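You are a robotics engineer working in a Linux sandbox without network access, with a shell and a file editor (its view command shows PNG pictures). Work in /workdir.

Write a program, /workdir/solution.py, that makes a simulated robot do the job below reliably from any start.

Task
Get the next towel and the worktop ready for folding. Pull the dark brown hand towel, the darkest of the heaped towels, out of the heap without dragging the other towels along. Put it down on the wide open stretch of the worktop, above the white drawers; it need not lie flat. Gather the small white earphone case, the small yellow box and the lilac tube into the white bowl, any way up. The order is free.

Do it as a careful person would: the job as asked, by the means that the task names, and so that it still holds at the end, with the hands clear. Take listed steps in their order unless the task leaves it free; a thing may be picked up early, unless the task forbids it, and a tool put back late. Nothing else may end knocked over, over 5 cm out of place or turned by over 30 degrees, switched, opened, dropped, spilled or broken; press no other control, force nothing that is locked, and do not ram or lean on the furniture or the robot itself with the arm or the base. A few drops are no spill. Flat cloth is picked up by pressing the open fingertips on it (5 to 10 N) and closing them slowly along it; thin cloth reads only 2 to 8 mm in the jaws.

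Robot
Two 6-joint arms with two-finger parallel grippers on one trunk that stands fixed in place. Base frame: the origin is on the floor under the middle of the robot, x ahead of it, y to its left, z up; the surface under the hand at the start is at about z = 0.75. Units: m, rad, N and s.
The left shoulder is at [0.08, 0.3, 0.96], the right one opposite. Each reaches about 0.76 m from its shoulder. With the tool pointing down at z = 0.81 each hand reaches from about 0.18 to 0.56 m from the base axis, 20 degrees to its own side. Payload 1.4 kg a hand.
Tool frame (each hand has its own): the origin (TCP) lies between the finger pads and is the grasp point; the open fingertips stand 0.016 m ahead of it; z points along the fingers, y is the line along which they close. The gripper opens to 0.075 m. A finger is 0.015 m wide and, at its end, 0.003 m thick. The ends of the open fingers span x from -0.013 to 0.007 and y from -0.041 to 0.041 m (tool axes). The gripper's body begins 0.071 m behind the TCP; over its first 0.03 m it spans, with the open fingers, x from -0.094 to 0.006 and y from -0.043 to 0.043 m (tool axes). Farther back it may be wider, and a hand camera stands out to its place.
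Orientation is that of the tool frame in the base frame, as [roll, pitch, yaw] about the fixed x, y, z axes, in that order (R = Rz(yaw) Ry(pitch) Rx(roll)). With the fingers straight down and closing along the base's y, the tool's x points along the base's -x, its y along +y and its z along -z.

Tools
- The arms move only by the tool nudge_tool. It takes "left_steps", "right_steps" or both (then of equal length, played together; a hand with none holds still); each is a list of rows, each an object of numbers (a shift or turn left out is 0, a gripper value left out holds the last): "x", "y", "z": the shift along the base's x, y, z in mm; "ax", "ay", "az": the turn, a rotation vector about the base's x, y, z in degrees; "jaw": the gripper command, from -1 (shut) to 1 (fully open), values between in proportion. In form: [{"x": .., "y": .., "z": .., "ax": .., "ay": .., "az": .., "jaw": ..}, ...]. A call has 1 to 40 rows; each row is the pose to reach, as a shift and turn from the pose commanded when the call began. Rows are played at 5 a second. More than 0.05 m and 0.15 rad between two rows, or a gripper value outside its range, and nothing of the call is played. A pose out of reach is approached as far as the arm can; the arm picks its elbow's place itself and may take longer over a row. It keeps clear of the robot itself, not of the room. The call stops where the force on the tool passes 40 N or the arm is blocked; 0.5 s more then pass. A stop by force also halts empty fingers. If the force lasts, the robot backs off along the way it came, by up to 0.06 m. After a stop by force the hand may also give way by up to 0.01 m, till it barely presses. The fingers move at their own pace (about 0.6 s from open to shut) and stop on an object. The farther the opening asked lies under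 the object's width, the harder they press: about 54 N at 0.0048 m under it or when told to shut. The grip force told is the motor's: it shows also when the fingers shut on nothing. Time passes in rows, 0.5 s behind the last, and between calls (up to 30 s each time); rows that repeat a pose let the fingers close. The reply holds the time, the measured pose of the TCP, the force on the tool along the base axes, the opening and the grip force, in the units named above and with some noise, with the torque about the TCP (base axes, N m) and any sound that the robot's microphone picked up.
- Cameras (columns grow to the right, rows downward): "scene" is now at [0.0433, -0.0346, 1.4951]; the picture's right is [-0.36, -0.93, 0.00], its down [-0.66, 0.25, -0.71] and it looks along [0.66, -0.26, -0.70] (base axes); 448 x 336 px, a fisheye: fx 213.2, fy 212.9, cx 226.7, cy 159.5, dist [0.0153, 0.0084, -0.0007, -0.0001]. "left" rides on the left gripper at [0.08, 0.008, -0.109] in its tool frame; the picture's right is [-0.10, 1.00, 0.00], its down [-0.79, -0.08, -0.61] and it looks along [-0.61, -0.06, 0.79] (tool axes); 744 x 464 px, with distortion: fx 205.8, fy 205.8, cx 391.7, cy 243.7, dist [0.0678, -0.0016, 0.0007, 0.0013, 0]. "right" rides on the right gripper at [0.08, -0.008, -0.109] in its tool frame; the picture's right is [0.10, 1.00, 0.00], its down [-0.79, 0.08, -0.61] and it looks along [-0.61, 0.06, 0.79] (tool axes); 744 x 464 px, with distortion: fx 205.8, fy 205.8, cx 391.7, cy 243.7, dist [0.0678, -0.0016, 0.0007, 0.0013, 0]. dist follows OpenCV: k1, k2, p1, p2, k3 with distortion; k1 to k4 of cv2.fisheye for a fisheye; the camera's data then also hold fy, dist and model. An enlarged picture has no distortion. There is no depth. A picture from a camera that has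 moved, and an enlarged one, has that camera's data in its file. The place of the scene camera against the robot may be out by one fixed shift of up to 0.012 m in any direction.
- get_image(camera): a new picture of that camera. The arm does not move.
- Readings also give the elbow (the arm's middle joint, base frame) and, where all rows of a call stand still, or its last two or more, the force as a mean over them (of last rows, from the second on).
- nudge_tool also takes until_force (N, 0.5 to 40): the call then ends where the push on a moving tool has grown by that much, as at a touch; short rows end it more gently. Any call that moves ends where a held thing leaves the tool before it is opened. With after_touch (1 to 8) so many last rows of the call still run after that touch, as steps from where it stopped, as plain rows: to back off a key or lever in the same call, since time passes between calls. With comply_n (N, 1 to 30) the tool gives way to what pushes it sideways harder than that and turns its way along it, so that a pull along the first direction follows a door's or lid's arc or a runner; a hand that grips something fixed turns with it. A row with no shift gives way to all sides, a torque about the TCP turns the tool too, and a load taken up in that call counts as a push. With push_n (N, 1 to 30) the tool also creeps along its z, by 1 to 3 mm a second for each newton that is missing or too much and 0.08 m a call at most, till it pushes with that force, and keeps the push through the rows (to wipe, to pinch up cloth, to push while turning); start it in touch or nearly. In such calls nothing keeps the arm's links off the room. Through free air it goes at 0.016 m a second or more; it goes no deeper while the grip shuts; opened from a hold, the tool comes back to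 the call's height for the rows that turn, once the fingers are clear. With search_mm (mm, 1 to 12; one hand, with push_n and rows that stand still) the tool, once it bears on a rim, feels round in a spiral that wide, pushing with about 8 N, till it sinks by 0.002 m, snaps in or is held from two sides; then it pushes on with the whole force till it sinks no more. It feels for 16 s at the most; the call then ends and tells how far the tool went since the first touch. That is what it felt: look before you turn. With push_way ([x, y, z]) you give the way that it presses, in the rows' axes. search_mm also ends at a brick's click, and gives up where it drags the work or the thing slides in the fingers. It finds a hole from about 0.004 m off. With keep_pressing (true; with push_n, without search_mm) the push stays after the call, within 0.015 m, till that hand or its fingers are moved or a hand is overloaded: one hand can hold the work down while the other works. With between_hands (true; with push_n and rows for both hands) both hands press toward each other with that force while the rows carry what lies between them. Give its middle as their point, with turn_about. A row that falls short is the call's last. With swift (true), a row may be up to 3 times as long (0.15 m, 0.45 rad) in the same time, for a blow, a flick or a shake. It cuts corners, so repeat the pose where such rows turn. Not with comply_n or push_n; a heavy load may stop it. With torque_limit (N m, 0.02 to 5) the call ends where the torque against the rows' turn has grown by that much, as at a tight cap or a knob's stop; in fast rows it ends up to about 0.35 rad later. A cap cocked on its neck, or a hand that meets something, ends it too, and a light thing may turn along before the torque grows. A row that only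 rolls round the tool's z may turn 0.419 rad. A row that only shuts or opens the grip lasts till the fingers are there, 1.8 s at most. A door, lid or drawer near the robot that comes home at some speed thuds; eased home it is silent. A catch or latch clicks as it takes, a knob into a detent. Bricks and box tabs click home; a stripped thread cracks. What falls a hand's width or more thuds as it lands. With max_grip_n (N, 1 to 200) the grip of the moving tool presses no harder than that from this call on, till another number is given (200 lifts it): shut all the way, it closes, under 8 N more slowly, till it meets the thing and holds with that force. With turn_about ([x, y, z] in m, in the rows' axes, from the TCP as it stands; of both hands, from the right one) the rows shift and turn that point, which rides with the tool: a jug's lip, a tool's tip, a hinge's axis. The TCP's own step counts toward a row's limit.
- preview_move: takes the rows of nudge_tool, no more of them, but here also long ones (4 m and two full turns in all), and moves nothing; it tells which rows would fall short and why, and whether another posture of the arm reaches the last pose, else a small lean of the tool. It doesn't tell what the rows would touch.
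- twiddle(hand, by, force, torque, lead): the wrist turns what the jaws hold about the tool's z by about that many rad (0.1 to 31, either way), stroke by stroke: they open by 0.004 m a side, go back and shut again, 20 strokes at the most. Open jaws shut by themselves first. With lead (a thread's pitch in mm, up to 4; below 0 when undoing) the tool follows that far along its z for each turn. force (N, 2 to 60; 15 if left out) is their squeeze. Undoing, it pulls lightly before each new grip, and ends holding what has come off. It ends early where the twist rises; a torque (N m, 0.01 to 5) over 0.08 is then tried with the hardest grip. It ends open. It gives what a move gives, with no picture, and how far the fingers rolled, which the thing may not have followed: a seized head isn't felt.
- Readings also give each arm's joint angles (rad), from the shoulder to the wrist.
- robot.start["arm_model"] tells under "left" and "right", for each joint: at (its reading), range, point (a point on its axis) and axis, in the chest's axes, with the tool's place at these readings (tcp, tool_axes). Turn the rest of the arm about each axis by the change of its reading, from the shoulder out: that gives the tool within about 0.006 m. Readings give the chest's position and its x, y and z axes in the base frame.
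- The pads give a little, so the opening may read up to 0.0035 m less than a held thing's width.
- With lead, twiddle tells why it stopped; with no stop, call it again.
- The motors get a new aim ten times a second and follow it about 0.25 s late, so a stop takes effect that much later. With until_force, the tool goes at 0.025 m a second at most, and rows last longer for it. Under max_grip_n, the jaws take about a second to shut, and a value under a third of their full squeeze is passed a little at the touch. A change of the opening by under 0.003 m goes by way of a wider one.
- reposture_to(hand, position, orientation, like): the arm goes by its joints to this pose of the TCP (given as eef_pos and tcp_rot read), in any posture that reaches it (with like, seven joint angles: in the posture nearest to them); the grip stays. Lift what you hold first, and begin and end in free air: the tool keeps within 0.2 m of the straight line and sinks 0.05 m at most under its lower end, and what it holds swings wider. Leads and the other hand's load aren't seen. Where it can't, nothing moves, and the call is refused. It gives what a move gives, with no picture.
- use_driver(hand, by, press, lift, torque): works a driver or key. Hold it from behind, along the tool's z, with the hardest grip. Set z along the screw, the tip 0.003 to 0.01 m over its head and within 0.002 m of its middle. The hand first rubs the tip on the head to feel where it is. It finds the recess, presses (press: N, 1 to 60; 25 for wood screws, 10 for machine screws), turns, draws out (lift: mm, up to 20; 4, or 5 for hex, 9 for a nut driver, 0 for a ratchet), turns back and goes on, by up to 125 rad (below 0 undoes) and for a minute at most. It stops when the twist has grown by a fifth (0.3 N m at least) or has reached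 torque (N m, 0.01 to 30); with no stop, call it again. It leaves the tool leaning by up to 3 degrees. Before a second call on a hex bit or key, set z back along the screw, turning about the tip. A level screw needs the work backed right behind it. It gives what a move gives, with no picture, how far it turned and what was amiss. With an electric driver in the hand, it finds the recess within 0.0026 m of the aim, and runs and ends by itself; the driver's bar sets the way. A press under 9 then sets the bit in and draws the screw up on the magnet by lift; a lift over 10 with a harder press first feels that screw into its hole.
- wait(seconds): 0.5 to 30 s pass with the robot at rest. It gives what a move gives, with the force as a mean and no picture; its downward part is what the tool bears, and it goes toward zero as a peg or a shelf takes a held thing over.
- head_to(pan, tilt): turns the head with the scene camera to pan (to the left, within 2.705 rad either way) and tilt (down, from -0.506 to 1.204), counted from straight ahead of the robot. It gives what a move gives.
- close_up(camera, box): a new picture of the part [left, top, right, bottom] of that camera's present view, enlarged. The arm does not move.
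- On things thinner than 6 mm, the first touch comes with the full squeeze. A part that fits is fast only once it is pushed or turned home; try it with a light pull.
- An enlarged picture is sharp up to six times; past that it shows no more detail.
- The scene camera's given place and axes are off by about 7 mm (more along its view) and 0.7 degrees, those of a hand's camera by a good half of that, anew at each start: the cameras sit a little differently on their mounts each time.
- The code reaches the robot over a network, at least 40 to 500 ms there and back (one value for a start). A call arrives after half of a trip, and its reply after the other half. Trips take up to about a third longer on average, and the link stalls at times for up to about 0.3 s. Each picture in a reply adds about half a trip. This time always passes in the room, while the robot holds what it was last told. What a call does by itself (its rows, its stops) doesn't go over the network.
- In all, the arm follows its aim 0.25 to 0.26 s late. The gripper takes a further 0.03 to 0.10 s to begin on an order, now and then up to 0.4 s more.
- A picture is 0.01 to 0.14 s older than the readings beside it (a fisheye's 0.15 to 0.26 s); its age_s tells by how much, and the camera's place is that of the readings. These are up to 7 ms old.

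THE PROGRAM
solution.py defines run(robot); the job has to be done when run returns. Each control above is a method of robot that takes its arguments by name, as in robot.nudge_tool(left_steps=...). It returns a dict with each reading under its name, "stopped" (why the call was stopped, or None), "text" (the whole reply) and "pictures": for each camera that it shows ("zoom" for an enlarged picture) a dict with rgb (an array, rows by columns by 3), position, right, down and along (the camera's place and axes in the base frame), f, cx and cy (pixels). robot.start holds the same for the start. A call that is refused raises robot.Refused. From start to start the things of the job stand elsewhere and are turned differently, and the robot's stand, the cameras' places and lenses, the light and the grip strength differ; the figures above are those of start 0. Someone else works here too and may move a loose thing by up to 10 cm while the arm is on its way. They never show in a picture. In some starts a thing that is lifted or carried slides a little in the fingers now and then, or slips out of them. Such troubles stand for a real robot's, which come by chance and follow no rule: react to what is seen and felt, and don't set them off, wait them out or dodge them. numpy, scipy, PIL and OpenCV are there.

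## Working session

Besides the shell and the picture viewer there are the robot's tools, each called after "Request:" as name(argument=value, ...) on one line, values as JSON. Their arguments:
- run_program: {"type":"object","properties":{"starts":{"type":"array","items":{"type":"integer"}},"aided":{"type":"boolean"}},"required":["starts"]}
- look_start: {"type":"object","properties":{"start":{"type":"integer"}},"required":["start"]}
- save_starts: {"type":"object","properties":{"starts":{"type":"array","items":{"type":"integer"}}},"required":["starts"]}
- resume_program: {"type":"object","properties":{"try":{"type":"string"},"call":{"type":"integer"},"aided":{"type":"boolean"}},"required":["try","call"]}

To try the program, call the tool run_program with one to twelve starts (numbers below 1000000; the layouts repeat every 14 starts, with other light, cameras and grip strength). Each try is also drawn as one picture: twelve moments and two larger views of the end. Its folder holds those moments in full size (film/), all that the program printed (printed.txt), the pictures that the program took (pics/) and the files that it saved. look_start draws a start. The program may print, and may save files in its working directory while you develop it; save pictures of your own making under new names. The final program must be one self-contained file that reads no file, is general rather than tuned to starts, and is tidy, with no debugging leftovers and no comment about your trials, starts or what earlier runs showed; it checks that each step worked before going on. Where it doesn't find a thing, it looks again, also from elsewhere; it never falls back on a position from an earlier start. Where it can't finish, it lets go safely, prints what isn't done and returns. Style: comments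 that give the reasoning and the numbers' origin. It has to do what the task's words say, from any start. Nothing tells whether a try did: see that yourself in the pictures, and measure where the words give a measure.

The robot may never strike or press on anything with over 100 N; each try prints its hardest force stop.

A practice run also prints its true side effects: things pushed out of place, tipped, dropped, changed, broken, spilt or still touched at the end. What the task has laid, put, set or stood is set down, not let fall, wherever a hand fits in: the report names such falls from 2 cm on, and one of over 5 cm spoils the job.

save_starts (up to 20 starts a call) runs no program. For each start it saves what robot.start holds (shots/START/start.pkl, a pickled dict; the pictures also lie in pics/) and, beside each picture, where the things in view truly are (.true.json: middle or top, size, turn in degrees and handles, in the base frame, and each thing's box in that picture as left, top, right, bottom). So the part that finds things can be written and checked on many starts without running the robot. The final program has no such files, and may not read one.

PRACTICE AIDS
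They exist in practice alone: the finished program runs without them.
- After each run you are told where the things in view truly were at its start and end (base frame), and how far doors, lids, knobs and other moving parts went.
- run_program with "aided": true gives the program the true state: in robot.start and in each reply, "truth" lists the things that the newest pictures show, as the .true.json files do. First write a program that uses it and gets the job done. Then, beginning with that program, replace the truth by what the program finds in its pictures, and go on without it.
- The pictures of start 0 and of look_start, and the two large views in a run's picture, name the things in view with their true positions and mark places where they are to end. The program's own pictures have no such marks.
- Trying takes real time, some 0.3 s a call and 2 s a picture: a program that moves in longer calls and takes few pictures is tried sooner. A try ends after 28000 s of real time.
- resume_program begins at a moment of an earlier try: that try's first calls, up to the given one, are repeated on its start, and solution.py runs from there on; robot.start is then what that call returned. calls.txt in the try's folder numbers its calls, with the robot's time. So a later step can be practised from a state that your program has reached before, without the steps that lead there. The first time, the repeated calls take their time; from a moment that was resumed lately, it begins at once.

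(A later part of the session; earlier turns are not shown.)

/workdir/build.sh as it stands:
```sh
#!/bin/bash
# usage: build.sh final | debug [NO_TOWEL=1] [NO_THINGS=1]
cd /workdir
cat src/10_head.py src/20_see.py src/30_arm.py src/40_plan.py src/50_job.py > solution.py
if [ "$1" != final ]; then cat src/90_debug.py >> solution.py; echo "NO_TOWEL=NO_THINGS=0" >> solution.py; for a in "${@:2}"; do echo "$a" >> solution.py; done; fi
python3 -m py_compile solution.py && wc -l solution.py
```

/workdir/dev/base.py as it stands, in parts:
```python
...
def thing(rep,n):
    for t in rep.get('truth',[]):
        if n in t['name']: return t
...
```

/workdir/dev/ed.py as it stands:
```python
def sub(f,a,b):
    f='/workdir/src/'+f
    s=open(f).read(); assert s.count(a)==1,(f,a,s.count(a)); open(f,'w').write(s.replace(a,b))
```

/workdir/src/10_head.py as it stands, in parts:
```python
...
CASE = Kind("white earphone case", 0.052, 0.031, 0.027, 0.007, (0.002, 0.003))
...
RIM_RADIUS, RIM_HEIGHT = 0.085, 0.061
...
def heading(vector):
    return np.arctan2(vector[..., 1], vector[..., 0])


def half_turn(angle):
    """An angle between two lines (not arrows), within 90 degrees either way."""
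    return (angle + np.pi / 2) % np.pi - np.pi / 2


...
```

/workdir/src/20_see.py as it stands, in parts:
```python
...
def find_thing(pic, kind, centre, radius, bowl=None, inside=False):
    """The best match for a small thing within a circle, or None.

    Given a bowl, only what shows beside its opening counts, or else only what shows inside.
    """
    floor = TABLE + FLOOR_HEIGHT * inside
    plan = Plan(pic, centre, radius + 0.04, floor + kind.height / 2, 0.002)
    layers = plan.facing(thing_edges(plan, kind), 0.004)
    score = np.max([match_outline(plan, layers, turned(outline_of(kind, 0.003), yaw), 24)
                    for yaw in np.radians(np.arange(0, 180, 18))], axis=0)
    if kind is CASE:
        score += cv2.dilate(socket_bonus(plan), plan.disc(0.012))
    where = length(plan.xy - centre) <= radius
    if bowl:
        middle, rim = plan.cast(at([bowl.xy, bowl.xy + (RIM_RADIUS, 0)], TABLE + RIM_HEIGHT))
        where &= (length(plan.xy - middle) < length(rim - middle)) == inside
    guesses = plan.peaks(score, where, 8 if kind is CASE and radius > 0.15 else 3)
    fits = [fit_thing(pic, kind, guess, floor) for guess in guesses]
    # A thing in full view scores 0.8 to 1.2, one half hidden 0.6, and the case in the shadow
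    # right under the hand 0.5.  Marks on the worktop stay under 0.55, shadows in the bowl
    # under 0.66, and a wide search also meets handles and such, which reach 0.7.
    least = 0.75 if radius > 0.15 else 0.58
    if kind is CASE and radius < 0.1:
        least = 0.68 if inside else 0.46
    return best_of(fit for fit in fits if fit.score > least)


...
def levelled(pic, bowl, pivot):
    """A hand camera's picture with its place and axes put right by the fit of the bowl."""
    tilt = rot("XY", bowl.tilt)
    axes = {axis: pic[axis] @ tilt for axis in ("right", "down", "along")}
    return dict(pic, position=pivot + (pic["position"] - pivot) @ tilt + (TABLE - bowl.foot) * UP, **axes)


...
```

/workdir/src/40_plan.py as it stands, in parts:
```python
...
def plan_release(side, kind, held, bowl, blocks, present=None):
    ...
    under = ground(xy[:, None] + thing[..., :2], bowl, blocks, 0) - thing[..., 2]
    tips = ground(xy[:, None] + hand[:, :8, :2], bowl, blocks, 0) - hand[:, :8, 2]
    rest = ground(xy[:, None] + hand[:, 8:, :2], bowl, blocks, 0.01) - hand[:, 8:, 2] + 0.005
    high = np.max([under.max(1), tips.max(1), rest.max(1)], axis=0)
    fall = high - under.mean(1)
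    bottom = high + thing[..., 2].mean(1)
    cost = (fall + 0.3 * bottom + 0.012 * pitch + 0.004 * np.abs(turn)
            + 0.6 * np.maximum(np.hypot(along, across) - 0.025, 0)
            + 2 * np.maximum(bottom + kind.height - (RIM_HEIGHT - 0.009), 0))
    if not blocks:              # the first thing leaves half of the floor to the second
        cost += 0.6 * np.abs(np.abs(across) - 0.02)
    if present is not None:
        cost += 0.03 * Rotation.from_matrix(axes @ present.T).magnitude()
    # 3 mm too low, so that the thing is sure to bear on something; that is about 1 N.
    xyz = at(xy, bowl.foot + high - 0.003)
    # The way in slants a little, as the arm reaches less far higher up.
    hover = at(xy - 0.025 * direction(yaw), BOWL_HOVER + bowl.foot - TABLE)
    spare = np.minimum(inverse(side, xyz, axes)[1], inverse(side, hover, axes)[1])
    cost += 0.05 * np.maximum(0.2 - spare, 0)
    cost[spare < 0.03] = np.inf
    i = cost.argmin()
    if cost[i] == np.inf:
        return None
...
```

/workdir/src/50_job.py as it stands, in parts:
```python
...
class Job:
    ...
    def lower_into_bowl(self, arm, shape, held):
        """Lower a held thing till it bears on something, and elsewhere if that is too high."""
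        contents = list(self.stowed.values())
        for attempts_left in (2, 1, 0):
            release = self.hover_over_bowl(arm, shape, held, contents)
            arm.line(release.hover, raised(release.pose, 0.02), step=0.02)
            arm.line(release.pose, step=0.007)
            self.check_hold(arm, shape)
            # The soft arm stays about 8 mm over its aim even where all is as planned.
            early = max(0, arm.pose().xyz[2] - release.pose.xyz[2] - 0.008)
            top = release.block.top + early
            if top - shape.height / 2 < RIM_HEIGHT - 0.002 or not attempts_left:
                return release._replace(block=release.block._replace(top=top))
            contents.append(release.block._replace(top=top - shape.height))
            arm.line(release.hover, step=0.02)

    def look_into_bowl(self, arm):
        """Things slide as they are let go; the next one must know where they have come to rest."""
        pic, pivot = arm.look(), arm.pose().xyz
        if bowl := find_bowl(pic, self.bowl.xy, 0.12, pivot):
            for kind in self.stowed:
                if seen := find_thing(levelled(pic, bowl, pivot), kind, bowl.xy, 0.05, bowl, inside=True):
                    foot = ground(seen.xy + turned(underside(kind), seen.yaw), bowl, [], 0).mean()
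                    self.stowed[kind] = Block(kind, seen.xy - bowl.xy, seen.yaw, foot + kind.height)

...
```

```bash
cd /workdir && python3 dev/rel.py runs/013_*; echo; grep -v "find_thing pic [a-z]* \[0.35\|plan_grasp" runs/013_start33/log.txt | sed -n 5,50p | cut -c1-230
```

```text
013_start29 case r l28 z34 +8 held 31/17 end 23/6 | box r l24 z35 +12 held 34/19 end 24/21 | tube r l24 z52 +7 held 44/14 end 44/14
013_start33 case l l20 z23 +6 held 28/7 end 20/0 | box l l20 z27 +13 held 40/7 end 25/17 | tube r l24 z56 +8 held 44/4 end 42/12
013_start36 case r l16 z31 +6 held 28/6 end 24/15 | box l l12 z29 +6 held 30/3 end 24/12 | tube r l12 z52 +9 held 48/0 end 45/17
013_start40 case r l44 z38 +31 held 45/36 end 22/7 | case r l44 z39 +19 held 34/37 end 22/7 | box l l0 z41 +2 held 36/8 end 25/15 | tube r l40 z55 +8 held 41/9 end 41/9
013_start41 case l l12 z31 +10 held 30/11 end 20/0 | box r l28 z32 +10 held 41/28 end 26/22 | tube r l20 z48 +5 held 46/12 end 42/0
013_start45 case l l8 z27 +3 held 26/2 end 26/19 | box r l44 z39 +17 held 46/24 end 33/29 | tube r l40 z43 +36 held 70/85 end 23/92 | tube r l36 z49 +2 held 40/85 end 23/92
013_start51 case r l20 z34 +8 held 35/31 end 20/0 | box l l48 z38 +15 held 41/43 end 40/16 | tube l l32 z57 +24 held 67/3 end 38/93
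013_start54 case l l4 z32 +6 held 34/4 end 22/1 | box l l8 z33 +4 held 29/8 end 26/12 | tube r l36 z56 +6 held 45/15 end 43/10

[   0.0 r    0]       TRUTH lilac hand cream tube [0.408, -0.261, 0.758] yaw -147.0 tilt 0
[   3.5 r    4] #2 right 14 rows at [ 0.038 -0.598  1.022] w 0.0751 g 0.1 F [0.0, -1.9, 1.3]  
[   3.5 r    4]       TRUTH slate grey hand towel [0.136, -0.734, 0.816] yaw None tilt None
[   3.5 r    4]       TRUTH dark mauve bath towel [0.106, -0.804, 0.792] yaw None tilt None
[   3.5 r    4]       TRUTH mauve grey bath towel [0.081, -0.887, 0.827] yaw None tilt None
[   5.4 r    6] #4 left 6 rows at [0.238 0.45  1.022] w 0.0751 g 0.1 F [1.5, -0.5, -0.7]  
[   6.6 r    8] #5 head_to {'pan': -0.1, 'tilt': 0.95}
[   6.6 r   10] #6 close_up {'camera': 'scene', 'box': [117, 50, 337, 270]}
[   6.6 r   11] find_bowl pic [0.35 0.  ] 0.500 -> ([0.504 0.088], 0.751, [-0.    -0.002], 0.783)
[  12.0 r   18] #7 right 1 rows at [ 0.038 -0.598  1.022] w 0.065 g 0.0 F [0.6, -0.9, 0.9]  
[  16.7 r   24] #9 right 20 rows at [ 0.309 -0.217  0.907] w 0.065 g 0.1 F [3.3, 0.3, 0.7]  
[  18.2 r   25] #11 right 4 rows at [ 0.248 -0.14   0.886] w 0.065 g 0.0 F [1.7, 1.9, 0.2]  
[  18.2 r   27] #12 get_image {'camera': 'right'}
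[  18.2 r   27] find_thing pic case [ 0.248 -0.138] 0.130 ([0.504 0.088], 0.751, [-0.    -0.002], 0.783) -> ([ 0.251 -0.107], 1.204, 0.874)
[  18.2 r   28] find_thing pic box [ 0.338 -0.099] 0.040 ([0.504 0.088], 0.751, [-0.    -0.002], 0.783) -> None
[  19.6 r   29] #14 right 1 rows at [ 0.25  -0.111  0.887] w 0.065 g 0.2 F [-3.9, -4.9, -1.3]  
[  19.6 r   30] #15 get_image {'camera': 'right'}
[  19.6 r   30] find_thing pic case [ 0.251 -0.107] 0.130 ([0.504 0.088], 0.751, [-0.    -0.002], 0.783) -> ([ 0.248 -0.108], 1.100, 0.806)
[  19.6 r   31] find_thing pic box [ 0.338 -0.099] 0.040 ([0.504 0.088], 0.751, [-0.    -0.002], 0.783) -> ([ 0.341 -0.064], 1.361, 0.633)
[  21.8 r   33] #17 right 5 rows at [ 0.245 -0.112  0.822] w 0.065 g 0.1 F [-2.2, -3.0, 0.3]  
[  21.8 r   34] #18 get_image {'camera': 'right'}
[  21.8 r   34] find_thing pic case [ 0.248 -0.108] 0.040 -> ([ 0.24  -0.111], 1.361, 0.484)
[  23.5 r   36] #20 right 3 rows at [ 0.239 -0.113  0.821] w 0.065 g 0.0 F [2.2, 3.3, -0.9]  
[  23.5 r   38] #21 get_image {'camera': 'right'}
[  23.5 r   38] find_thing pic case [ 0.24  -0.111] 0.040 -> ([ 0.24  -0.111], 1.466, 0.679)
[  25.7 r   40] #23 right 5 rows at [ 0.242 -0.111  0.772] w 0.065 g 0.0 F [-0.9, 0.6, 1.2] stopped in row 5 (right hand): the force on the tool passed its limit at 40 N (the readings are from after the stop); the commanded pose i
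[  27.3 r   41] #24 wait {'seconds': 1}
[  28.8 r   43] #26 right 4 rows at [ 0.228 -0.128  0.884] w 0.065 g 0.0 F [0.4, 0.2, -2.6]  
[  33.5 r   49] #28 right 20 rows at [ 0.2   -0.557  0.99 ] w 0.065 g 0.0 F [-2.6, 4.6, -3.1]  
[  35.4 r   51] #30 right 6 rows at [ 0.039 -0.599  1.019] w 0.065 g 0.2 F [2.1, 3.9, -3.5]  
[  36.5 r   52] #31 head_to {'pan': -0.1, 'tilt': 0.95}
[  36.5 r   54] #32 close_up {'camera': 'scene', 'box': [117, 50, 337, 270]}
[  36.5 r   55] find_bowl pic [0.35 0.  ] 0.500 -> ([0.503 0.089], 0.751, [ 0.001 -0.   ], 0.795)
[  40.8 r   60] #33 left 1 rows at [0.238 0.45  1.022] w 0.065 g 0.0 F [1.2, -0.1, 0.5]  
[  45.5 r   66] #35 left 20 rows at [ 0.33  -0.053  0.909] w 0.065 g 0.1 F [-5.3, 6.7, -2.3]  
[  46.8 r   68] #37 left 3 rows at [ 0.248 -0.132  0.89 ] w 0.065 g 0.1 F [-1.1, 3.2, 0.9]  
[  46.8 r   71] #38 get_image {'camera': 'left'}
[  46.8 r   71] find_thing pic case [ 0.248 -0.138] 0.130 ([0.503 0.089], 0.751, [ 0.001 -0.   ], 0.795) -> ([ 0.25  -0.113], 1.204, 1.202)
[  46.8 r   71] find_thing pic box [ 0.338 -0.099] 0.040 ([0.503 0.089], 0.751, [ 0.001 -0.   ], 0.795) -> None
[  49.2 r   74] #40 left 5 rows at [ 0.252 -0.119  0.827] w 0.065 g 0.1 F [-0.5, -0.2, 0.3]  
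[  49.2 r   75] #41 get_image {'camera': 'left'}
[  49.2 r   75] find_thing pic case [ 0.25  -0.113] 0.040 -> ([ 0.255 -0.115], 1.204, 1.161)
[  51.2 r   78] #43 left 5 rows at [ 0.256 -0.116  0.767] w 0.065 g 0.0 F [-0.9, -0.4, 2.3]  
[  51.2 r   79] #44 get_image {'camera': 'left'}
[  51.2 r   79] find_thing pic case [ 0.255 -0.115] 0.040 -> ([ 0.26  -0.114], 1.204, 0.774)
[  51.2 r   79] straddle  left case -> ((P([ 0.255 -0.115  0.767] lean 30 hd -111), 4.346, case, 0.065, 0.395), -0.003)
```

```bash
cd /workdir && for s in 51 45; do grep "plan_release\|find_bowl\|0.050 (\|TRUTH [wyl]" runs/013_start$s/log.txt | cut -c17-260 | sed 's/(\[[0-9. -]*\], 0.7[0-9]*, \[[^]]*\], [0-9.]*) \(.*->\)/B \1/' | head -52 | tail -46; echo; done
```

```text
      TRUTH white earphone case [0.249, -0.222, 0.763] yaw -42.0 tilt 0
      TRUTH white bowl [0.511, 0.038, 0.781] yaw -175.0 tilt 0
      TRUTH yellow plaster box [0.361, -0.047, 0.763] yaw -117.0 tilt 0
      TRUTH lilac hand cream tube [0.306, -0.156, 0.758] yaw 167.0 tilt 0
find_bowl pic [0.35 0.  ] 0.500 -> ([0.51 0.05], 0.750, [-0. -0.], 0.889)
      TRUTH white earphone case [0.246, -0.223, 0.865] yaw -43.0 tilt 1
plan_release right case arr B [] None -> (P([0.497 0.014 0.89 ] lean 20 hd 38), P([0.516 0.03  0.785] lean 20 hd 38), (case, [ 0.012 -0.016], 0.661, 0.040))
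      TRUTH white earphone case [0.497, 0.016, 0.886] yaw 36.0 tilt 31
find_bowl pic [0.51 0.05] 0.120 -> ([0.512 0.045], 0.748, [-0.05  -0.018], 0.757)
plan_release right case arr B [] arr -> (P([0.498 0.009 0.889] lean 20 hd 37), P([0.518 0.024 0.784] lean 20 hd 37), (case, [ 0.012 -0.016], 0.651, 0.040))
      TRUTH white earphone case [0.512, 0.027, 0.799] yaw 36.0 tilt 30
      TRUTH white earphone case [0.517, 0.029, 0.785] yaw 36.0 tilt 31
      TRUTH white earphone case [0.524, 0.035, 0.77] yaw 35.0 tilt 0
find_bowl pic [0.51 0.05] 0.120 [0.495 0.009 0.878] -> ([0.515 0.041], 0.749, [-0.038 -0.009], 0.789)
find_thing pic case [0.515 0.041] 0.050 B -> ([0.529 0.041], 0.785, 0.958)
      TRUTH yellow plaster box [0.356, -0.046, 0.852] yaw -117.0 tilt 2
plan_release left box arr B [(case, [0.524 0.05 ], 0.785, 0.034)] None -> (P([0.472 0.083 0.89 ] lean 48 hd -29), P([0.494 0.071 0.786] lean 48 hd -29), (box, [-0.004  0.014], -0.506, 0.048))
      TRUTH yellow plaster box [0.469, 0.088, 0.866] yaw -117.0 tilt 40
find_bowl pic [0.51 0.05] 0.120 -> ([0.505 0.033], 0.754, [ 0.016 -0.057], 0.676)
plan_release left box arr B [(case, [0.519 0.033], 0.785, 0.034)] arr -> (P([0.468 0.067 0.892] lean 48 hd -31), P([0.489 0.054 0.788] lean 48 hd -31), (box, [-0.003  0.014], -0.540, 0.048))
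      TRUTH yellow plaster box [0.484, 0.061, 0.8] yaw -120.0 tilt 40
      TRUTH yellow plaster box [0.493, 0.055, 0.791] yaw -120.0 tilt 43
      TRUTH yellow plaster box [0.497, 0.054, 0.788] yaw -129.0 tilt 39
find_bowl pic [0.51 0.05] 0.120 [0.465 0.067 0.889] -> ([0.506 0.033], 0.754, [ 0.011 -0.05 ], 0.851)
find_thing pic case [0.506 0.033] 0.050 B -> None
find_thing pic box [0.506 0.033] 0.050 B -> ([0.52  0.033], 2.618, 0.658)
      TRUTH lilac hand cream tube [0.31, -0.157, 0.758] yaw 168.0 tilt 1
      TRUTH lilac hand cream tube [0.306, -0.151, 0.843] yaw 168.0 tilt 3
plan_release left tube arr B [(case, [0.524 0.05 ], 0.785, 0.034), (box, [0.524 0.05 ], 2.618, 0.033)] None -> (P([0.496 0.07  0.89 ] lean 32 hd -29), P([0.518 0.058 0.805] lean 32 hd -29), (tube, [0.005 0.0
      TRUTH lilac hand cream tube [0.479, 0.08, 0.866] yaw -117.0 tilt 1
find_bowl pic [0.51 0.05] 0.120 -> ([0.506 0.035], 0.755, [ 0.008 -0.042], 0.831)
plan_release left tube arr B [(case, [0.52  0.035], 0.785, 0.034), (box, [0.52  0.035], 2.618, 0.033)] arr -> (P([0.492 0.055 0.893] lean 32 hd -31), P([0.514 0.042 0.807] lean 32 hd -31), (tube, [0.
      TRUTH yellow plaster box [0.494, 0.051, 0.787] yaw -131.0 tilt 37
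      TRUTH lilac hand cream tube [0.502, 0.055, 0.823] yaw -118.0 tilt 1
      TRUTH white earphone case [0.524, 0.028, 0.77] yaw 45.0 tilt 0
      TRUTH yellow plaster box [0.483, 0.047, 0.79] yaw -125.0 tilt 16
      TRUTH lilac hand cream tube [0.514, 0.048, 0.817] yaw -118.0 tilt 3
      TRUTH lilac hand cream tube [0.512, 0.058, 0.788] yaw 135.0 tilt 93
find_bowl pic [0.51 0.05] 0.120 [0.494 0.055 0.89 ] -> ([0.506 0.034], 0.756, [ 0.    -0.034], 0.941)
find_thing pic case [0.506 0.034] 0.050 B -> None
find_thing pic box [0.506 0.034] 0.050 B -> ([0.497 0.027], 2.513, 0.760)
find_thing pic tube [0.506 0.034] 0.050 B -> ([0.551 0.025], 2.513, 0.737)
find_bowl pic [0.35 0.  ] 0.500 -> ([0.51 0.05], 0.750, [-0.    -0.002], 0.922)

plan_release left case arr B [] None -> (P([0.502 0.138 0.89 ] lean 8 hd -23), P([0.525 0.128 0.777] lean 8 hd -23), (case, [0.008 0.018], -0.393, 0.035))
      TRUTH white earphone case [0.498, 0.141, 0.882] yaw 157.0 tilt 4
find_bowl pic [0.52  0.109] 0.120 -> ([0.511 0.107], 0.750, [-0.01   0.024], 0.778)
plan_release left case arr B [] arr -> (P([0.493 0.137 0.89 ] lean 8 hd -23), P([0.516 0.127 0.777] lean 8 hd -23), (case, [0.008 0.018], -0.404, 0.035))
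      TRUTH white earphone case [0.514, 0.13, 0.794] yaw 156.0 tilt 2
      TRUTH white earphone case [0.516, 0.129, 0.776] yaw 156.0 tilt 2
      TRUTH white earphone case [0.515, 0.126, 0.773] yaw 157.0 tilt 10
find_bowl pic [0.52  0.109] 0.120 [0.49  0.138 0.879] -> ([0.509 0.106], 0.751, [-0.002  0.018], 0.837)
find_thing pic case [0.509 0.106] 0.050 B -> ([0.515 0.121], 2.723, 0.875)
      TRUTH yellow plaster box [0.324, -0.172, 0.865] yaw 76.0 tilt 5
plan_release right box arr B [(case, [0.526 0.124], 2.723, 0.034)] None -> (P([0.495 0.071 0.89 ] lean 44 hd 57), P([0.508 0.092 0.79 ] lean 44 hd 57), (box, [-0.011 -0.017], 0.989, 0.044))
      TRUTH yellow plaster box [0.5, 0.069, 0.881] yaw 147.0 tilt 22
find_bowl pic [0.52  0.109] 0.120 -> ([0.51  0.118], 0.747, [0.074 0.026], 0.737)
plan_release right box arr B [(case, [0.516 0.133], 2.723, 0.034)] arr -> (P([0.486 0.079 0.889] lean 44 hd 58), P([0.499 0.1   0.789] lean 44 hd 58), (box, [-0.011 -0.017], 1.010, 0.044))
      TRUTH yellow plaster box [0.505, 0.1, 0.801] yaw 149.0 tilt 22
      TRUTH white earphone case [0.52, 0.129, 0.774] yaw 151.0 tilt 14
      TRUTH yellow plaster box [0.512, 0.106, 0.796] yaw 149.0 tilt 24
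      TRUTH yellow plaster box [0.494, 0.084, 0.789] yaw 152.0 tilt 89
find_bowl pic [0.52  0.109] 0.120 [0.485 0.079 0.878] -> ([0.511 0.115], 0.748, [0.071 0.03 ], 0.758)
find_thing pic case [0.511 0.115] 0.050 B -> None
find_thing pic box [0.511 0.115] 0.050 B -> ([0.518 0.136], 1.309, 0.654)
find_bowl pic [0.35 0.  ] 0.500 -> ([0.521 0.11 ], 0.751, [-0. -0.], 0.889)
      TRUTH lilac hand cream tube [0.481, -0.202, 0.761] yaw 175.0 tilt 88
      TRUTH lilac hand cream tube [0.478, -0.204, 0.852] yaw 145.0 tilt 89
plan_release right tube arr B [(case, [0.527 0.125], 2.723, 0.034), (box, [0.528 0.131], 1.309, 0.035)] None -> (P([0.488 0.08  0.89 ] lean 40 hd 42), P([0.506 0.096 0.795] lean 40 hd 42), (tube, [-0.015 -
      TRUTH lilac hand cream tube [0.483, 0.074, 0.874] yaw -150.0 tilt 85
find_bowl pic [0.521 0.11 ] 0.120 -> ([0.514 0.113], 0.746, [0.069 0.024], 0.756)
plan_release right tube arr B [(case, [0.52  0.128], 2.723, 0.034), (box, [0.521 0.134], 1.309, 0.035)] arr -> (P([0.48  0.083 0.888] lean 40 hd 42), P([0.499 0.1   0.793] lean 40 hd 42), (tube, [-0.01
      TRUTH lilac hand cream tube [0.485, 0.076, 0.875] yaw -149.0 tilt 85
      TRUTH yellow plaster box [0.504, 0.091, 0.787] yaw 150.0 tilt 21
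      TRUTH lilac hand cream tube [0.511, 0.106, 0.82] yaw -149.0 tilt 85
      TRUTH white earphone case [0.525, 0.137, 0.775] yaw 150.0 tilt 24
      TRUTH yellow plaster box [0.51, 0.095, 0.785] yaw 151.0 tilt 23
      TRUTH lilac hand cream tube [0.518, 0.112, 0.82] yaw -148.0 tilt 85
      TRUTH yellow plaster box [0.5, 0.093, 0.782] yaw 164.0 tilt 25
      TRUTH lilac hand cream tube [0.482, 0.082, 0.865] yaw -151.0 tilt 85
plan_release right tube arr B [(case, [0.527 0.125], 2.723, 0.034), (box, [0.528 0.131], 1.309, 0.035), (tube, [0.506 0.096], 0.739, 0.053)] None -> (P([0.489 0.115 0.89 ] lean 36 hd 57), P([0.502 0.136 0.
      TRUTH lilac hand cream tube [0.496, 0.112, 0.88] yaw -143.0 tilt 85
find_bowl pic [0.521 0.11 ] 0.120 -> ([0.506 0.126], 0.748, [-0.011  0.027], 0.679)
plan_release right tube arr B [(case, [0.512 0.141], 2.723, 0.034), (box, [0.513 0.147], 1.309, 0.035), (tube, [0.491 0.112], 0.739, 0.053)] arr -> (P([0.464 0.124 0.889] lean 36 hd 59), P([0.477 0.1
      TRUTH lilac hand cream tube [0.483, 0.14, 0.807] yaw -139.0 tilt 86
      TRUTH lilac hand cream tube [0.485, 0.143, 0.809] yaw -139.0 tilt 85
      TRUTH lilac hand cream tube [0.485, 0.141, 0.79] yaw -141.0 tilt 85
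      TRUTH white earphone case [0.532, 0.128, 0.776] yaw 142.0 tilt 19
      TRUTH yellow plaster box [0.502, 0.089, 0.783] yaw 159.0 tilt 29
      TRUTH lilac hand cream tube [0.489, 0.136, 0.776] yaw -155.0 tilt 80
```

```bash
cd /workdir && python3 - <<'EOF'
import sys; sys.path.insert(0,'dev')
from ed import sub
sub('20_see.py','''    # A thing in full view scores 0.8 to 1.2, one half hidden 0.6, and the case in the shadow
    # right under the hand 0.5.  Marks on the worktop stay under 0.55, shadows in the bowl
    # under 0.66, and a wide search also meets handles and such, which reach 0.7.
    least = 0.75 if radius > 0.15 else 0.58
    if kind is CASE and radius < 0.1:
        least = 0.68 if inside else 0.46
''','''    # A thing in full view scores 0.8 to 1.2, one half hidden 0.6, and the case in the shadow
    # right under the hand 0.5.  Marks on the worktop stay under 0.55, shadows in the bowl
    # under 0.66, and a wide search also meets handles and such, which reach 0.7.
    least = 0.75 if radius > 0.15 else 0.58
    if kind is CASE and radius < 0.1:
        least = 0.68 if inside else 0.46
''')
sub('40_plan.py','''            + 2 * np.maximum(bottom + kind.height - (RIM_HEIGHT - 0.009), 0))
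    if not blocks:              # the first thing leaves half of the floor to the second
        cost += 0.6 * np.abs(np.abs(across) - 0.02)
''','''            + 2 * np.maximum(bottom + kind.height - (RIM_HEIGHT - 0.009), 0)
            + 0.3 * np.ptp(thing[..., 2], axis=1))
    if not blocks:
        # The first thing leaves half of the floor to the second, and points away from the
        # robot's middle, so that either hand can lay the second alongside it.
        cost += 0.6 * np.abs(np.abs(across) - 0.02) + 0.025 * np.abs(yaw - heading(bowl.xy))
''')
sub('50_job.py','''                if seen := find_thing(levelled(pic, bowl, pivot), kind, bowl.xy, 0.05, bowl, inside=True):
''','''                seen = find_thing(levelled(pic, bowl, pivot), kind, bowl.xy, 0.05, bowl, inside=True)
                if seen and seen.score > 0.78:      # else it leans, and the plan is the better guess
''')
sub('50_job.py','''RIM_HEIGHT - 0.002 or not''','''RIM_HEIGHT - 0.005 or not''')
EOF
./build.sh final && time python3 dev/fake.py 0 1 2 3 4 5 6 7 8 9 10 11 12 13 45 51 40 2>&1 | grep -v Done | sed 's/ z0.76. / /g; s/ r-\?0 o17//g'
```

```text
1188 solution.py
0 102 56 case r l20 > l44 [ 10. -20.] t-30 z0.779 |  box r l20 > l40 [-0. 25.] t15 z0.787 | tube r l20 > l36 [-20. -15.] t0 z0.803
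1 96 55 case r l10 > l24 [ -0. -20.] t-30 z0.778 |  box r l10 > l24 [10. 30.] t15 z0.782 | tube r l10 > l20 [-30.  -5.] t0 z0.802
2 115 59 case r l10 > l20 [ -0. -20.] t-30 z0.777 |  box l l0 > l4 [-0. 25.] t30 z0.778 | tube r l10 > l16 [-20. -10.] t0 z0.803
3 103 56 case l l10 > l8 [  0. -20.] t30 z0.774 |  box r l20 > l32 [10. 25.] t0 z0.782 | tube r l20 > l24 [-30.  -5.] t0 z0.800
4 103 55 case l l0 > l0 [ 0. 15.] t45 z0.771 |  box l l0 > l0 [  0. -25.] t45 z0.777 | tube l l10 > l12 [ -0. -10.] t-30 z0.800
5 109 57 case l l30 > l28 [-0. 20.] t30 z0.774 |  box l l10 > l8 [  0. -25.] t0 z0.778 | tube r l10 > l16 [-30.  10.] t15 z0.802
6 99 55 case r l10 > l24 [ 10. -20.] t-30 z0.776 |  box r l10 > l20 [ 0. 25.] t15 z0.782 | tube r l10 > l20 [-20. -20.] t0 z0.801
7 111 58 case r l20 > l28 [ -0. -20.] t-30 z0.776 |  box l l10 > l12 [ 0. 25.] t15 z0.777 | tube r l20 > l24 [-20. -10.] t0 z0.802
8 113 59 case r l10 > l12 [  0. -20.] t-30 z0.774 |  box l l10 > l8 [ 0. 25.] t30 z0.777 | tube r l10 > l12 [-20. -10.] t0 z0.800
9 104 56 case r l10 > l20 [ 10. -20.] t-30 z0.781 |  box l l10 > l12 [-0. 25.] t30 z0.778 | tube l l20 > l20 [-10.  25.] t15 z0.801
10 100 55 case r l10 > l16 [  0. -20.] t-30 z0.782 |  box r l10 > l20 [10. 30.] t0 z0.781 | tube r l10 > l12 [-30. -15.] t0 z0.804
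11 98 55 case r l0 > l8 [  0. -20.] t-30 z0.775 |  box r l0 > l12 [-0. 25.] t0 z0.780 | tube r l0 > l4 [-30. -10.] t0 z0.800
12 112 57 case l z0.770 l6 r-6 o17 > l4 [10. 20.] t30 z0.777 |  box l l0 > l4 [ -0. -25.] t0 z0.778 | tube r l20 > l32 [-30.   5.] t15 z0.802
13 108 57 case l l0 > l8 [10. 20.] t30 z0.775 |  box r l10 > l24 [ -0. -25.] t-30 z0.782 | tube r l10 > l20 [-20.  20.] t-15 z0.798
Traceback (most recent call last):
  File "/workdir/dev/fake.py", line 66, in <module>
    for n in sys.argv[1:]: go(int(n))
                           ~~^^^^^^^^
  File "/workdir/dev/fake.py", line 43, in go
    f=Fake(n,shake,seed); out={}
  File "/workdir/dev/fake.py", line 12, in __init__
    s.start=pickle.load(open(f'/workdir/shots/{n}/start.pkl','rb')); s.st=dict(s.start); T=s.T=truth(n); s.n=n
                        ~~~~^^^^^^^^^^^^^^^^^^^^^^^^^^^^^^^^^^^^^^
FileNotFoundError: [Errno 2] No such file or directory: '/workdir/shots/45/start.pkl'
real	0m8.737s
user	0m8.328s
sys	0m0.550s
```

```bash
cd /workdir && python3 - <<'EOF'
import sys; sys.path.insert(0,'dev')
from ed import sub
sub('40_plan.py','''0.025 * np.abs(yaw - heading(bowl.xy))
''','''0.025 * np.abs(yaw - heading(bowl.xy))
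    elif len(blocks) == 1:      # alongside, it matters least where along its length it is held
        cost += 0.012 * np.abs(half_turn(yaw - blocks[0].yaw))
''')
EOF
./build.sh final && time python3 dev/fake.py 0 1 2 3 4 5 6 7 8 9 10 11 12 13 2>&1 | grep -v Done | sed 's/ z0.76. / /g; s/ r-\?0 o17//g'; ./build.sh debug NO_TOWEL=1
```

```text
1190 solution.py
0 104 56 case r l20 > l44 [ 10. -20.] t-30 z0.779 |  box r l20 > l44 [ 0. 25.] t-15 z0.787 | tube r l20 > l40 [-20. -15.] t-30 z0.797
1 96 55 case r l10 > l24 [ -0. -20.] t-30 z0.778 |  box r l10 > l28 [-0. 25.] t-15 z0.784 | tube r l10 > l20 [-20. -15.] t-15 z0.802
2 115 59 case r l10 > l20 [ -0. -20.] t-30 z0.777 |  box l l0 > l4 [-0. 25.] t30 z0.778 | tube r l10 > l16 [-20. -10.] t0 z0.803
3 103 56 case l l10 > l8 [  0. -20.] t30 z0.774 |  box r l20 > l32 [-0. 25.] t-15 z0.782 | tube r l20 > l24 [-30.  -5.] t0 z0.800
4 103 55 case l l0 > l0 [ 0. 15.] t45 z0.771 |  box l l0 > l0 [  0. -25.] t45 z0.777 | tube l l10 > l12 [ -0. -10.] t-30 z0.800
5 110 57 case l l30 > l28 [-0. 20.] t30 z0.774 |  box l l10 > l8 [ -0. -25.] t30 z0.778 | tube r l10 > l24 [-10.  20.] t0 z0.799
6 99 55 case r l10 > l24 [ 10. -20.] t-30 z0.776 |  box r l10 > l24 [-0. 25.] t-15 z0.782 | tube r l10 > l20 [-20. -20.] t0 z0.801
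7 111 58 case r l20 > l28 [ -0. -20.] t-30 z0.776 |  box l l10 > l12 [ 0. 25.] t30 z0.777 | tube r l20 > l24 [-20. -15.] t-15 z0.801
8 113 59 case r l10 > l12 [  0. -20.] t-30 z0.774 |  box l l10 > l8 [ 0. 25.] t30 z0.777 | tube r l10 > l12 [-20. -10.] t0 z0.800
9 104 56 case r l10 > l20 [ 10. -20.] t-30 z0.781 |  box l l10 > l12 [-0. 25.] t30 z0.778 | tube l l20 > l20 [-10.  25.] t15 z0.801
10 98 55 case r l10 > l16 [  0. -20.] t-30 z0.782 |  box r l10 > l20 [-10.  20.] t-30 z0.785 | tube r l10 > l12 [-30.  -5.] t0 z0.804
11 96 55 case r l0 > l8 [  0. -20.] t-30 z0.775 |  box r l0 > l12 [-0. 20.] t-30 z0.780 | tube r l0 > l4 [-30.  -5.] t0 z0.800
12 114 57 case l z0.770 l6 r-6 o17 > l4 [10. 20.] t30 z0.777 |  box l l0 > l4 [-10. -20.] t30 z0.779 | tube r l20 > l40 [-10.  20.] t-15 z0.799
13 108 57 case l l0 > l8 [10. 20.] t30 z0.775 |  box r l10 > l24 [ -0. -25.] t-30 z0.782 | tube r l10 > l20 [-20.  20.] t-15 z0.798
1251 solution.py
real	0m11.309s
user	0m10.253s
sys	0m0.587s
```

```bash
cd /workdir && ./build.sh debug
```

```text
1250 solution.py
```

Request:
run_program(starts=[55,56,57,58,59,61,62,63,64,65,66,68], aided=true)

```text
start 55: the program ran to its end; ended at 210 s after 139 calls; force stops 0; side effects: none; picture: runs/014_start55/film.png
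truly, at the start (base frame, m): dark brown hand towel middle [0.274, -0.77, 0.763], its own corners [[0.238, -0.922, 0.753], [0.107, -0.651, 0.754], [0.108, -0.721, 0.754], [0.205, -0.925, 0.759]], 27% lying open; folding top top [0.537, -0.311, 0.75], turned -135.0 degrees; white earphone case middle [0.319, -0.066, 0.763], turned 61.0 degrees; white bowl middle [0.506, 0.062, 0.781], turned 68.0 degrees; yellow plaster box middle [0.308, -0.165, 0.763], turned 118.0 degrees; lilac hand cream tube middle [0.442, -0.22, 0.758], turned 7.0 degrees; top white drawer unit drawer middle [0.318, -0.275, 0.639], slid to 0.0 (shut 0.0, open 0.475); slate grey hand towel middle [0.136, -0.734, 0.816], its own corners [[0.277, -0.812, 0.837], [0.016, -0.576, 0.735], [-0.055, -0.704, 0.819], [0.158, -0.957, 0.753]], 26% lying open
truly, at the end (base frame, m): dark brown hand towel middle [0.631, -0.382, 0.784], its own corners [[0.699, -0.462, 0.754], [0.601, -0.252, 0.754], [0.592, -0.387, 0.762], [0.74, -0.443, 0.753]], 18% lying open; folding top top [0.537, -0.311, 0.75], turned -135.0 degrees; white earphone case middle [0.506, 0.046, 0.77], turned 180.0 degrees; white bowl middle [0.506, 0.062, 0.781], turned 68.0 degrees; yellow plaster box middle [0.51, 0.095, 0.777], turned 114.0 degrees; lilac hand cream tube middle [0.487, 0.039, 0.792], turned -36.0 degrees; slate grey hand towel middle [0.142, -0.725, 0.804], its own corners [[0.291, -0.782, 0.816], [0.014, -0.576, 0.734], [-0.055, -0.705, 0.819], [0.167, -0.938, 0.753]], 26% lying open; dark mauve bath towel middle [0.116, -0.788, 0.783], its own corners [[0.373, -0.761, 0.754], [-0.107, -0.792, 0.753], [-0.093, -0.699, 0.808], [0.338, -0.71, 0.826]], 12% lying open; black brush case middle [-0.214, -0.649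, 0.788], turned -135.0 degrees; mauve grey bath towel middle [0.089, -0.883, 0.815], its own corners [[0.338, -0.82, 0.755], [-0.13, -0.743, 0.811], [-0.146, -0.826, 0.814], [0.343, -0.842, 0.83]], 13% lying open; clear box lid middle [-0.272, -0.701, 0.833], turned to -0.0 degrees (shut 0.0, open 100.0); grey make-up box middle [-0.259, -0.694, 0.786], turned -135.0 degrees; clear storage box middle [-0.271, -0.702, 0.79], turned -135.0 degrees; face towel carton middle [-0.312, -0.752, 0.789], turned -135.0 degrees; black lipstick middle [-0.007, -1.006, 0.825], turned -35.0 degrees
truly, parts that move: top white drawer unit drawer slides from 0 (shut) to 475 (open) mm: 0 at the start, 0 to 0 on the way, 0 at the end; clear box lid turns from 0 (shut) to 100 (open) degrees: -0 at the start, -0 to -0 on the way, -0 at the end; second white drawer unit drawer slides from 0 (shut) to 475 (open) mm: -0 at the start, -0 to -0 on the way, -0 at the end; trolley castor turns from 0 (shut) to 360 (open) degrees: 0 at the start, 0 to 0 on the way, 0 at the end; trolley wheel turns from 0 (shut) to 360 (open) degrees: 0 at the start, 0 to 0 on the way, 0 at the end; third white drawer unit drawer slides from 0 (shut) to 475 (open) mm: 0 at the start, 0 to 0 on the way, 0 at the end; right white cupboard door turns from 0 (shut) to 108 (open) degrees: 0 at the start, 0 to 0 on the way, 0 at the end; left arm of the rose gold glasses turns from 0 (shut) to 90 (open) degrees: 0.5 at the start, 0.5 to 0.8 on the way, 0.8 at the end
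Done.

start 56: the program ran to its end; ended at 203 s after 167 calls; force stops 0; side effects: none; picture: runs/014_start56/film.png
truly, at the start (base frame, m): dark brown hand towel middle [0.38, -0.735, 0.763], its own corners [[0.344, -0.887, 0.753], [0.214, -0.615, 0.754], [0.214, -0.685, 0.754], [0.312, -0.89, 0.759]], 27% lying open; folding top top [0.644, -0.276, 0.75], turned -135.0 degrees; white earphone case middle [0.285, -0.19, 0.763], turned -94.0 degrees; white bowl middle [0.643, -0.007, 0.781], turned -120.0 degrees; yellow plaster box middle [0.438, -0.081, 0.763], turned 50.0 degrees; lilac hand cream tube middle [0.531, -0.249, 0.758], turned 174.0 degrees; top white drawer unit drawer middle [0.424, -0.24, 0.639], slid to 0.0 (shut 0.0, open 0.475); slate grey hand towel middle [0.242, -0.699, 0.816], its own corners [[0.383, -0.777, 0.837], [0.122, -0.541, 0.735], [0.052, -0.669, 0.819], [0.264, -0.922, 0.753]], 26% lying open
truly, at the end (base frame, m): dark brown hand towel middle [0.625, -0.371, 0.78], its own corners [[0.711, -0.401, 0.754], [0.667, -0.287, 0.775], [0.549, -0.357, 0.753], [0.708, -0.42, 0.754]], 20% lying open; folding top top [0.644, -0.276, 0.75], turned -135.0 degrees; white earphone case middle [0.645, -0.023, 0.77], turned 177.0 degrees; white bowl middle [0.643, -0.007, 0.781], turned -120.0 degrees; yellow plaster box middle [0.646, 0.015, 0.773], turned 78.0 degrees; lilac hand cream tube middle [0.629, -0.023, 0.792], turned 91.0 degrees; black brush case middle [-0.107, -0.614, 0.788], turned -135.0 degrees; clear box lid middle [-0.166, -0.666, 0.833], turned to -0.0 degrees (shut 0.0, open 100.0); grey make-up box middle [-0.153, -0.659, 0.786], turned -135.0 degrees; slate grey hand towel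 middle [0.249, -0.69, 0.804], its own corners [[0.399, -0.748, 0.817], [0.121, -0.541, 0.734], [0.051, -0.67, 0.819], [0.273, -0.904, 0.753]], 26% lying open; clear storage box middle [-0.165, -0.667, 0.79], turned -135.0 degrees; dark mauve bath towel middle [0.223, -0.754, 0.783], its own corners [[0.483, -0.728, 0.754], [0.0, -0.757, 0.753], [0.014, -0.664, 0.808], [0.446, -0.677, 0.827]], 12% lying open; face towel carton middle [-0.206, -0.716, 0.789], turned -135.0 degrees; mauve grey bath towel middle [0.196, -0.848, 0.815], its own corners [[0.446, -0.789, 0.754], [-0.024, -0.707, 0.811], [-0.04, -0.791, 0.814], [0.45, -0.81, 0.829]], 13% lying open; black hair clip middle [-0.116, -0.873, 0.758], turned -151.0 degrees; black lipstick middle [0.099, -0.97, 0.825], turned -35.0 degrees
truly, parts that move: top white drawer unit drawer slides from 0 (shut) to 475 (open) mm: 0 at the start, 0 to 0 on the way, 0 at the end; clear box lid turns from 0 (shut) to 100 (open) degrees: -0 at the start, -0 to -0 on the way, -0 at the end; pale blue case lid turns from 0 (shut) to 100 (open) degrees: -0 at the start, -0 to -0 on the way, -0 at the end; second white drawer unit drawer slides from 0 (shut) to 475 (open) mm: -0 at the start, -0 to -0 on the way, -0 at the end; third white drawer unit drawer slides from 0 (shut) to 475 (open) mm: 0 at the start, 0 to 0 on the way, 0 at the end; trolley castor turns from 0 (shut) to 360 (open) degrees: 0 at the start, 0 to 0 on the way, 0 at the end; trolley wheel turns from 0 (shut) to 360 (open) degrees: 0 at the start, 0 to 0 on the way, 0 at the end; left arm of the rose gold glasses turns from 0 (shut) to 90 (open) degrees: 0.5 at the start, 0.5 to 0.7 on the way, 0.7 at the end
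white earphone case: stopped in row 6 (left hand): the held thing left the tool; the commanded pose is now the measured one
Done.

start 57: the program ran to its end; ended at 132 s after 124 calls; force stops 0; side effects: none; picture: runs/014_start57/film.png
truly, at the start (base frame, m): dark brown hand towel middle [0.38, -0.735, 0.763], its own corners [[0.344, -0.887, 0.753], [0.214, -0.615, 0.754], [0.214, -0.685, 0.754], [0.312, -0.89, 0.759]], 27% lying open; folding top top [0.644, -0.276, 0.75], turned -135.0 degrees; white earphone case middle [0.38, -0.197, 0.763], turned 174.0 degrees; white bowl middle [0.556, 0.002, 0.781], turned -138.0 degrees; yellow plaster box middle [0.444, -0.16, 0.763], turned 71.0 degrees; lilac hand cream tube middle [0.329, -0.117, 0.758], turned 102.0 degrees; top white drawer unit drawer middle [0.424, -0.24, 0.639], slid to 0.0 (shut 0.0, open 0.475); slate grey hand towel middle [0.242, -0.699, 0.816], its own corners [[0.383, -0.777, 0.837], [0.122, -0.541, 0.735], [0.052, -0.669, 0.819], [0.264, -0.922, 0.753]], 26% lying open
truly, at the end (base frame, m): dark brown hand towel middle [0.604, -0.382, 0.779], its own corners [[0.696, -0.418, 0.754], [0.563, -0.346, 0.753], [0.556, -0.387, 0.753], [0.727, -0.386, 0.753]], 19% lying open; folding top top [0.644, -0.276, 0.75], turned -135.0 degrees; white earphone case middle [0.557, -0.015, 0.77], turned -172.0 degrees; white bowl middle [0.556, 0.001, 0.781], turned -138.0 degrees; yellow plaster box middle [0.535, 0.024, 0.777], turned 132.0 degrees; lilac hand cream tube middle [0.553, -0.034, 0.792], turned 128.0 degrees; black brush case middle [-0.107, -0.614, 0.788], turned -135.0 degrees; clear box lid middle [-0.166, -0.666, 0.833], turned to -0.0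 degrees (shut 0.0, open 100.0); grey make-up box middle [-0.153, -0.659, 0.786], turned -135.0 degrees; slate grey hand towel middle [0.249, -0.691, 0.804], its own corners [[0.4, -0.75, 0.815], [0.121, -0.541, 0.735], [0.051, -0.669, 0.819], [0.272, -0.904, 0.753]], 26% lying open; clear storage box middle [-0.165, -0.667, 0.79], turned -135.0 degrees; dark mauve bath towel middle [0.223, -0.754, 0.783], its own corners [[0.482, -0.73, 0.754], [0.0, -0.757, 0.753], [0.014, -0.663, 0.808], [0.448, -0.68, 0.826]], 12% lying open; face towel carton middle [-0.206, -0.716, 0.789], turned -135.0 degrees; mauve grey bath towel middle [0.195, -0.848, 0.815], its own corners [[0.446, -0.79, 0.755], [-0.023, -0.707, 0.811], [-0.04, -0.791, 0.814], [0.45, -0.81, 0.831]], 13% lying open; black hair clip middle [-0.116, -0.873, 0.758], turned -151.0 degrees; black lipstick middle [0.099, -0.97, 0.825], turned -35.0 degrees
truly, parts that move: top white drawer unit drawer slides from 0 (shut) to 475 (open) mm: 0 at the start, 0 to 0 on the way, 0 at the end; clear box lid turns from 0 (shut) to 100 (open) degrees: -0 at the start, -0 to -0 on the way, -0 at the end; pale blue case lid turns from 0 (shut) to 100 (open) degrees: -0 at the start, -0 to -0 on the way, -0 at the end; second white drawer unit drawer slides from 0 (shut) to 475 (open) mm: -0 at the start, -0 to -0 on the way, -0 at the end; third white drawer unit drawer slides from 0 (shut) to 475 (open) mm: 0 at the start, 0 to 0 on the way, 0 at the end; trolley castor turns from 0 (shut) to 360 (open) degrees: 0 at the start, 0 to 0 on the way, 0 at the end; trolley wheel turns from 0 (shut) to 360 (open) degrees: 0 at the start, 0 to 0 on the way, 0 at the end; left arm of the rose gold glasses turns from 0 (shut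) to 90 (open) degrees: 0.5 at the start, 0.5 to 0.8 on the way, 0.8 at the end
Done.

start 58: the program ran to its end; ended at 136 s after 125 calls; force stops 0; side effects: none; picture: runs/014_start58/film.png
truly, at the start (base frame, m): dark brown hand towel middle [0.274, -0.77, 0.763], its own corners [[0.238, -0.922, 0.753], [0.108, -0.651, 0.754], [0.108, -0.721, 0.754], [0.205, -0.925, 0.759]], 27% lying open; folding top top [0.537, -0.311, 0.75], turned -135.0 degrees; white earphone case middle [0.234, -0.282, 0.763], turned -80.0 degrees; white bowl middle [0.485, 0.067, 0.781], turned 85.0 degrees; yellow plaster box middle [0.353, -0.076, 0.763], turned 140.0 degrees; lilac hand cream tube middle [0.457, -0.178, 0.758], turned 129.0 degrees; top white drawer unit drawer middle [0.318, -0.275, 0.639], slid to 0.0 (shut 0.0, open 0.475)
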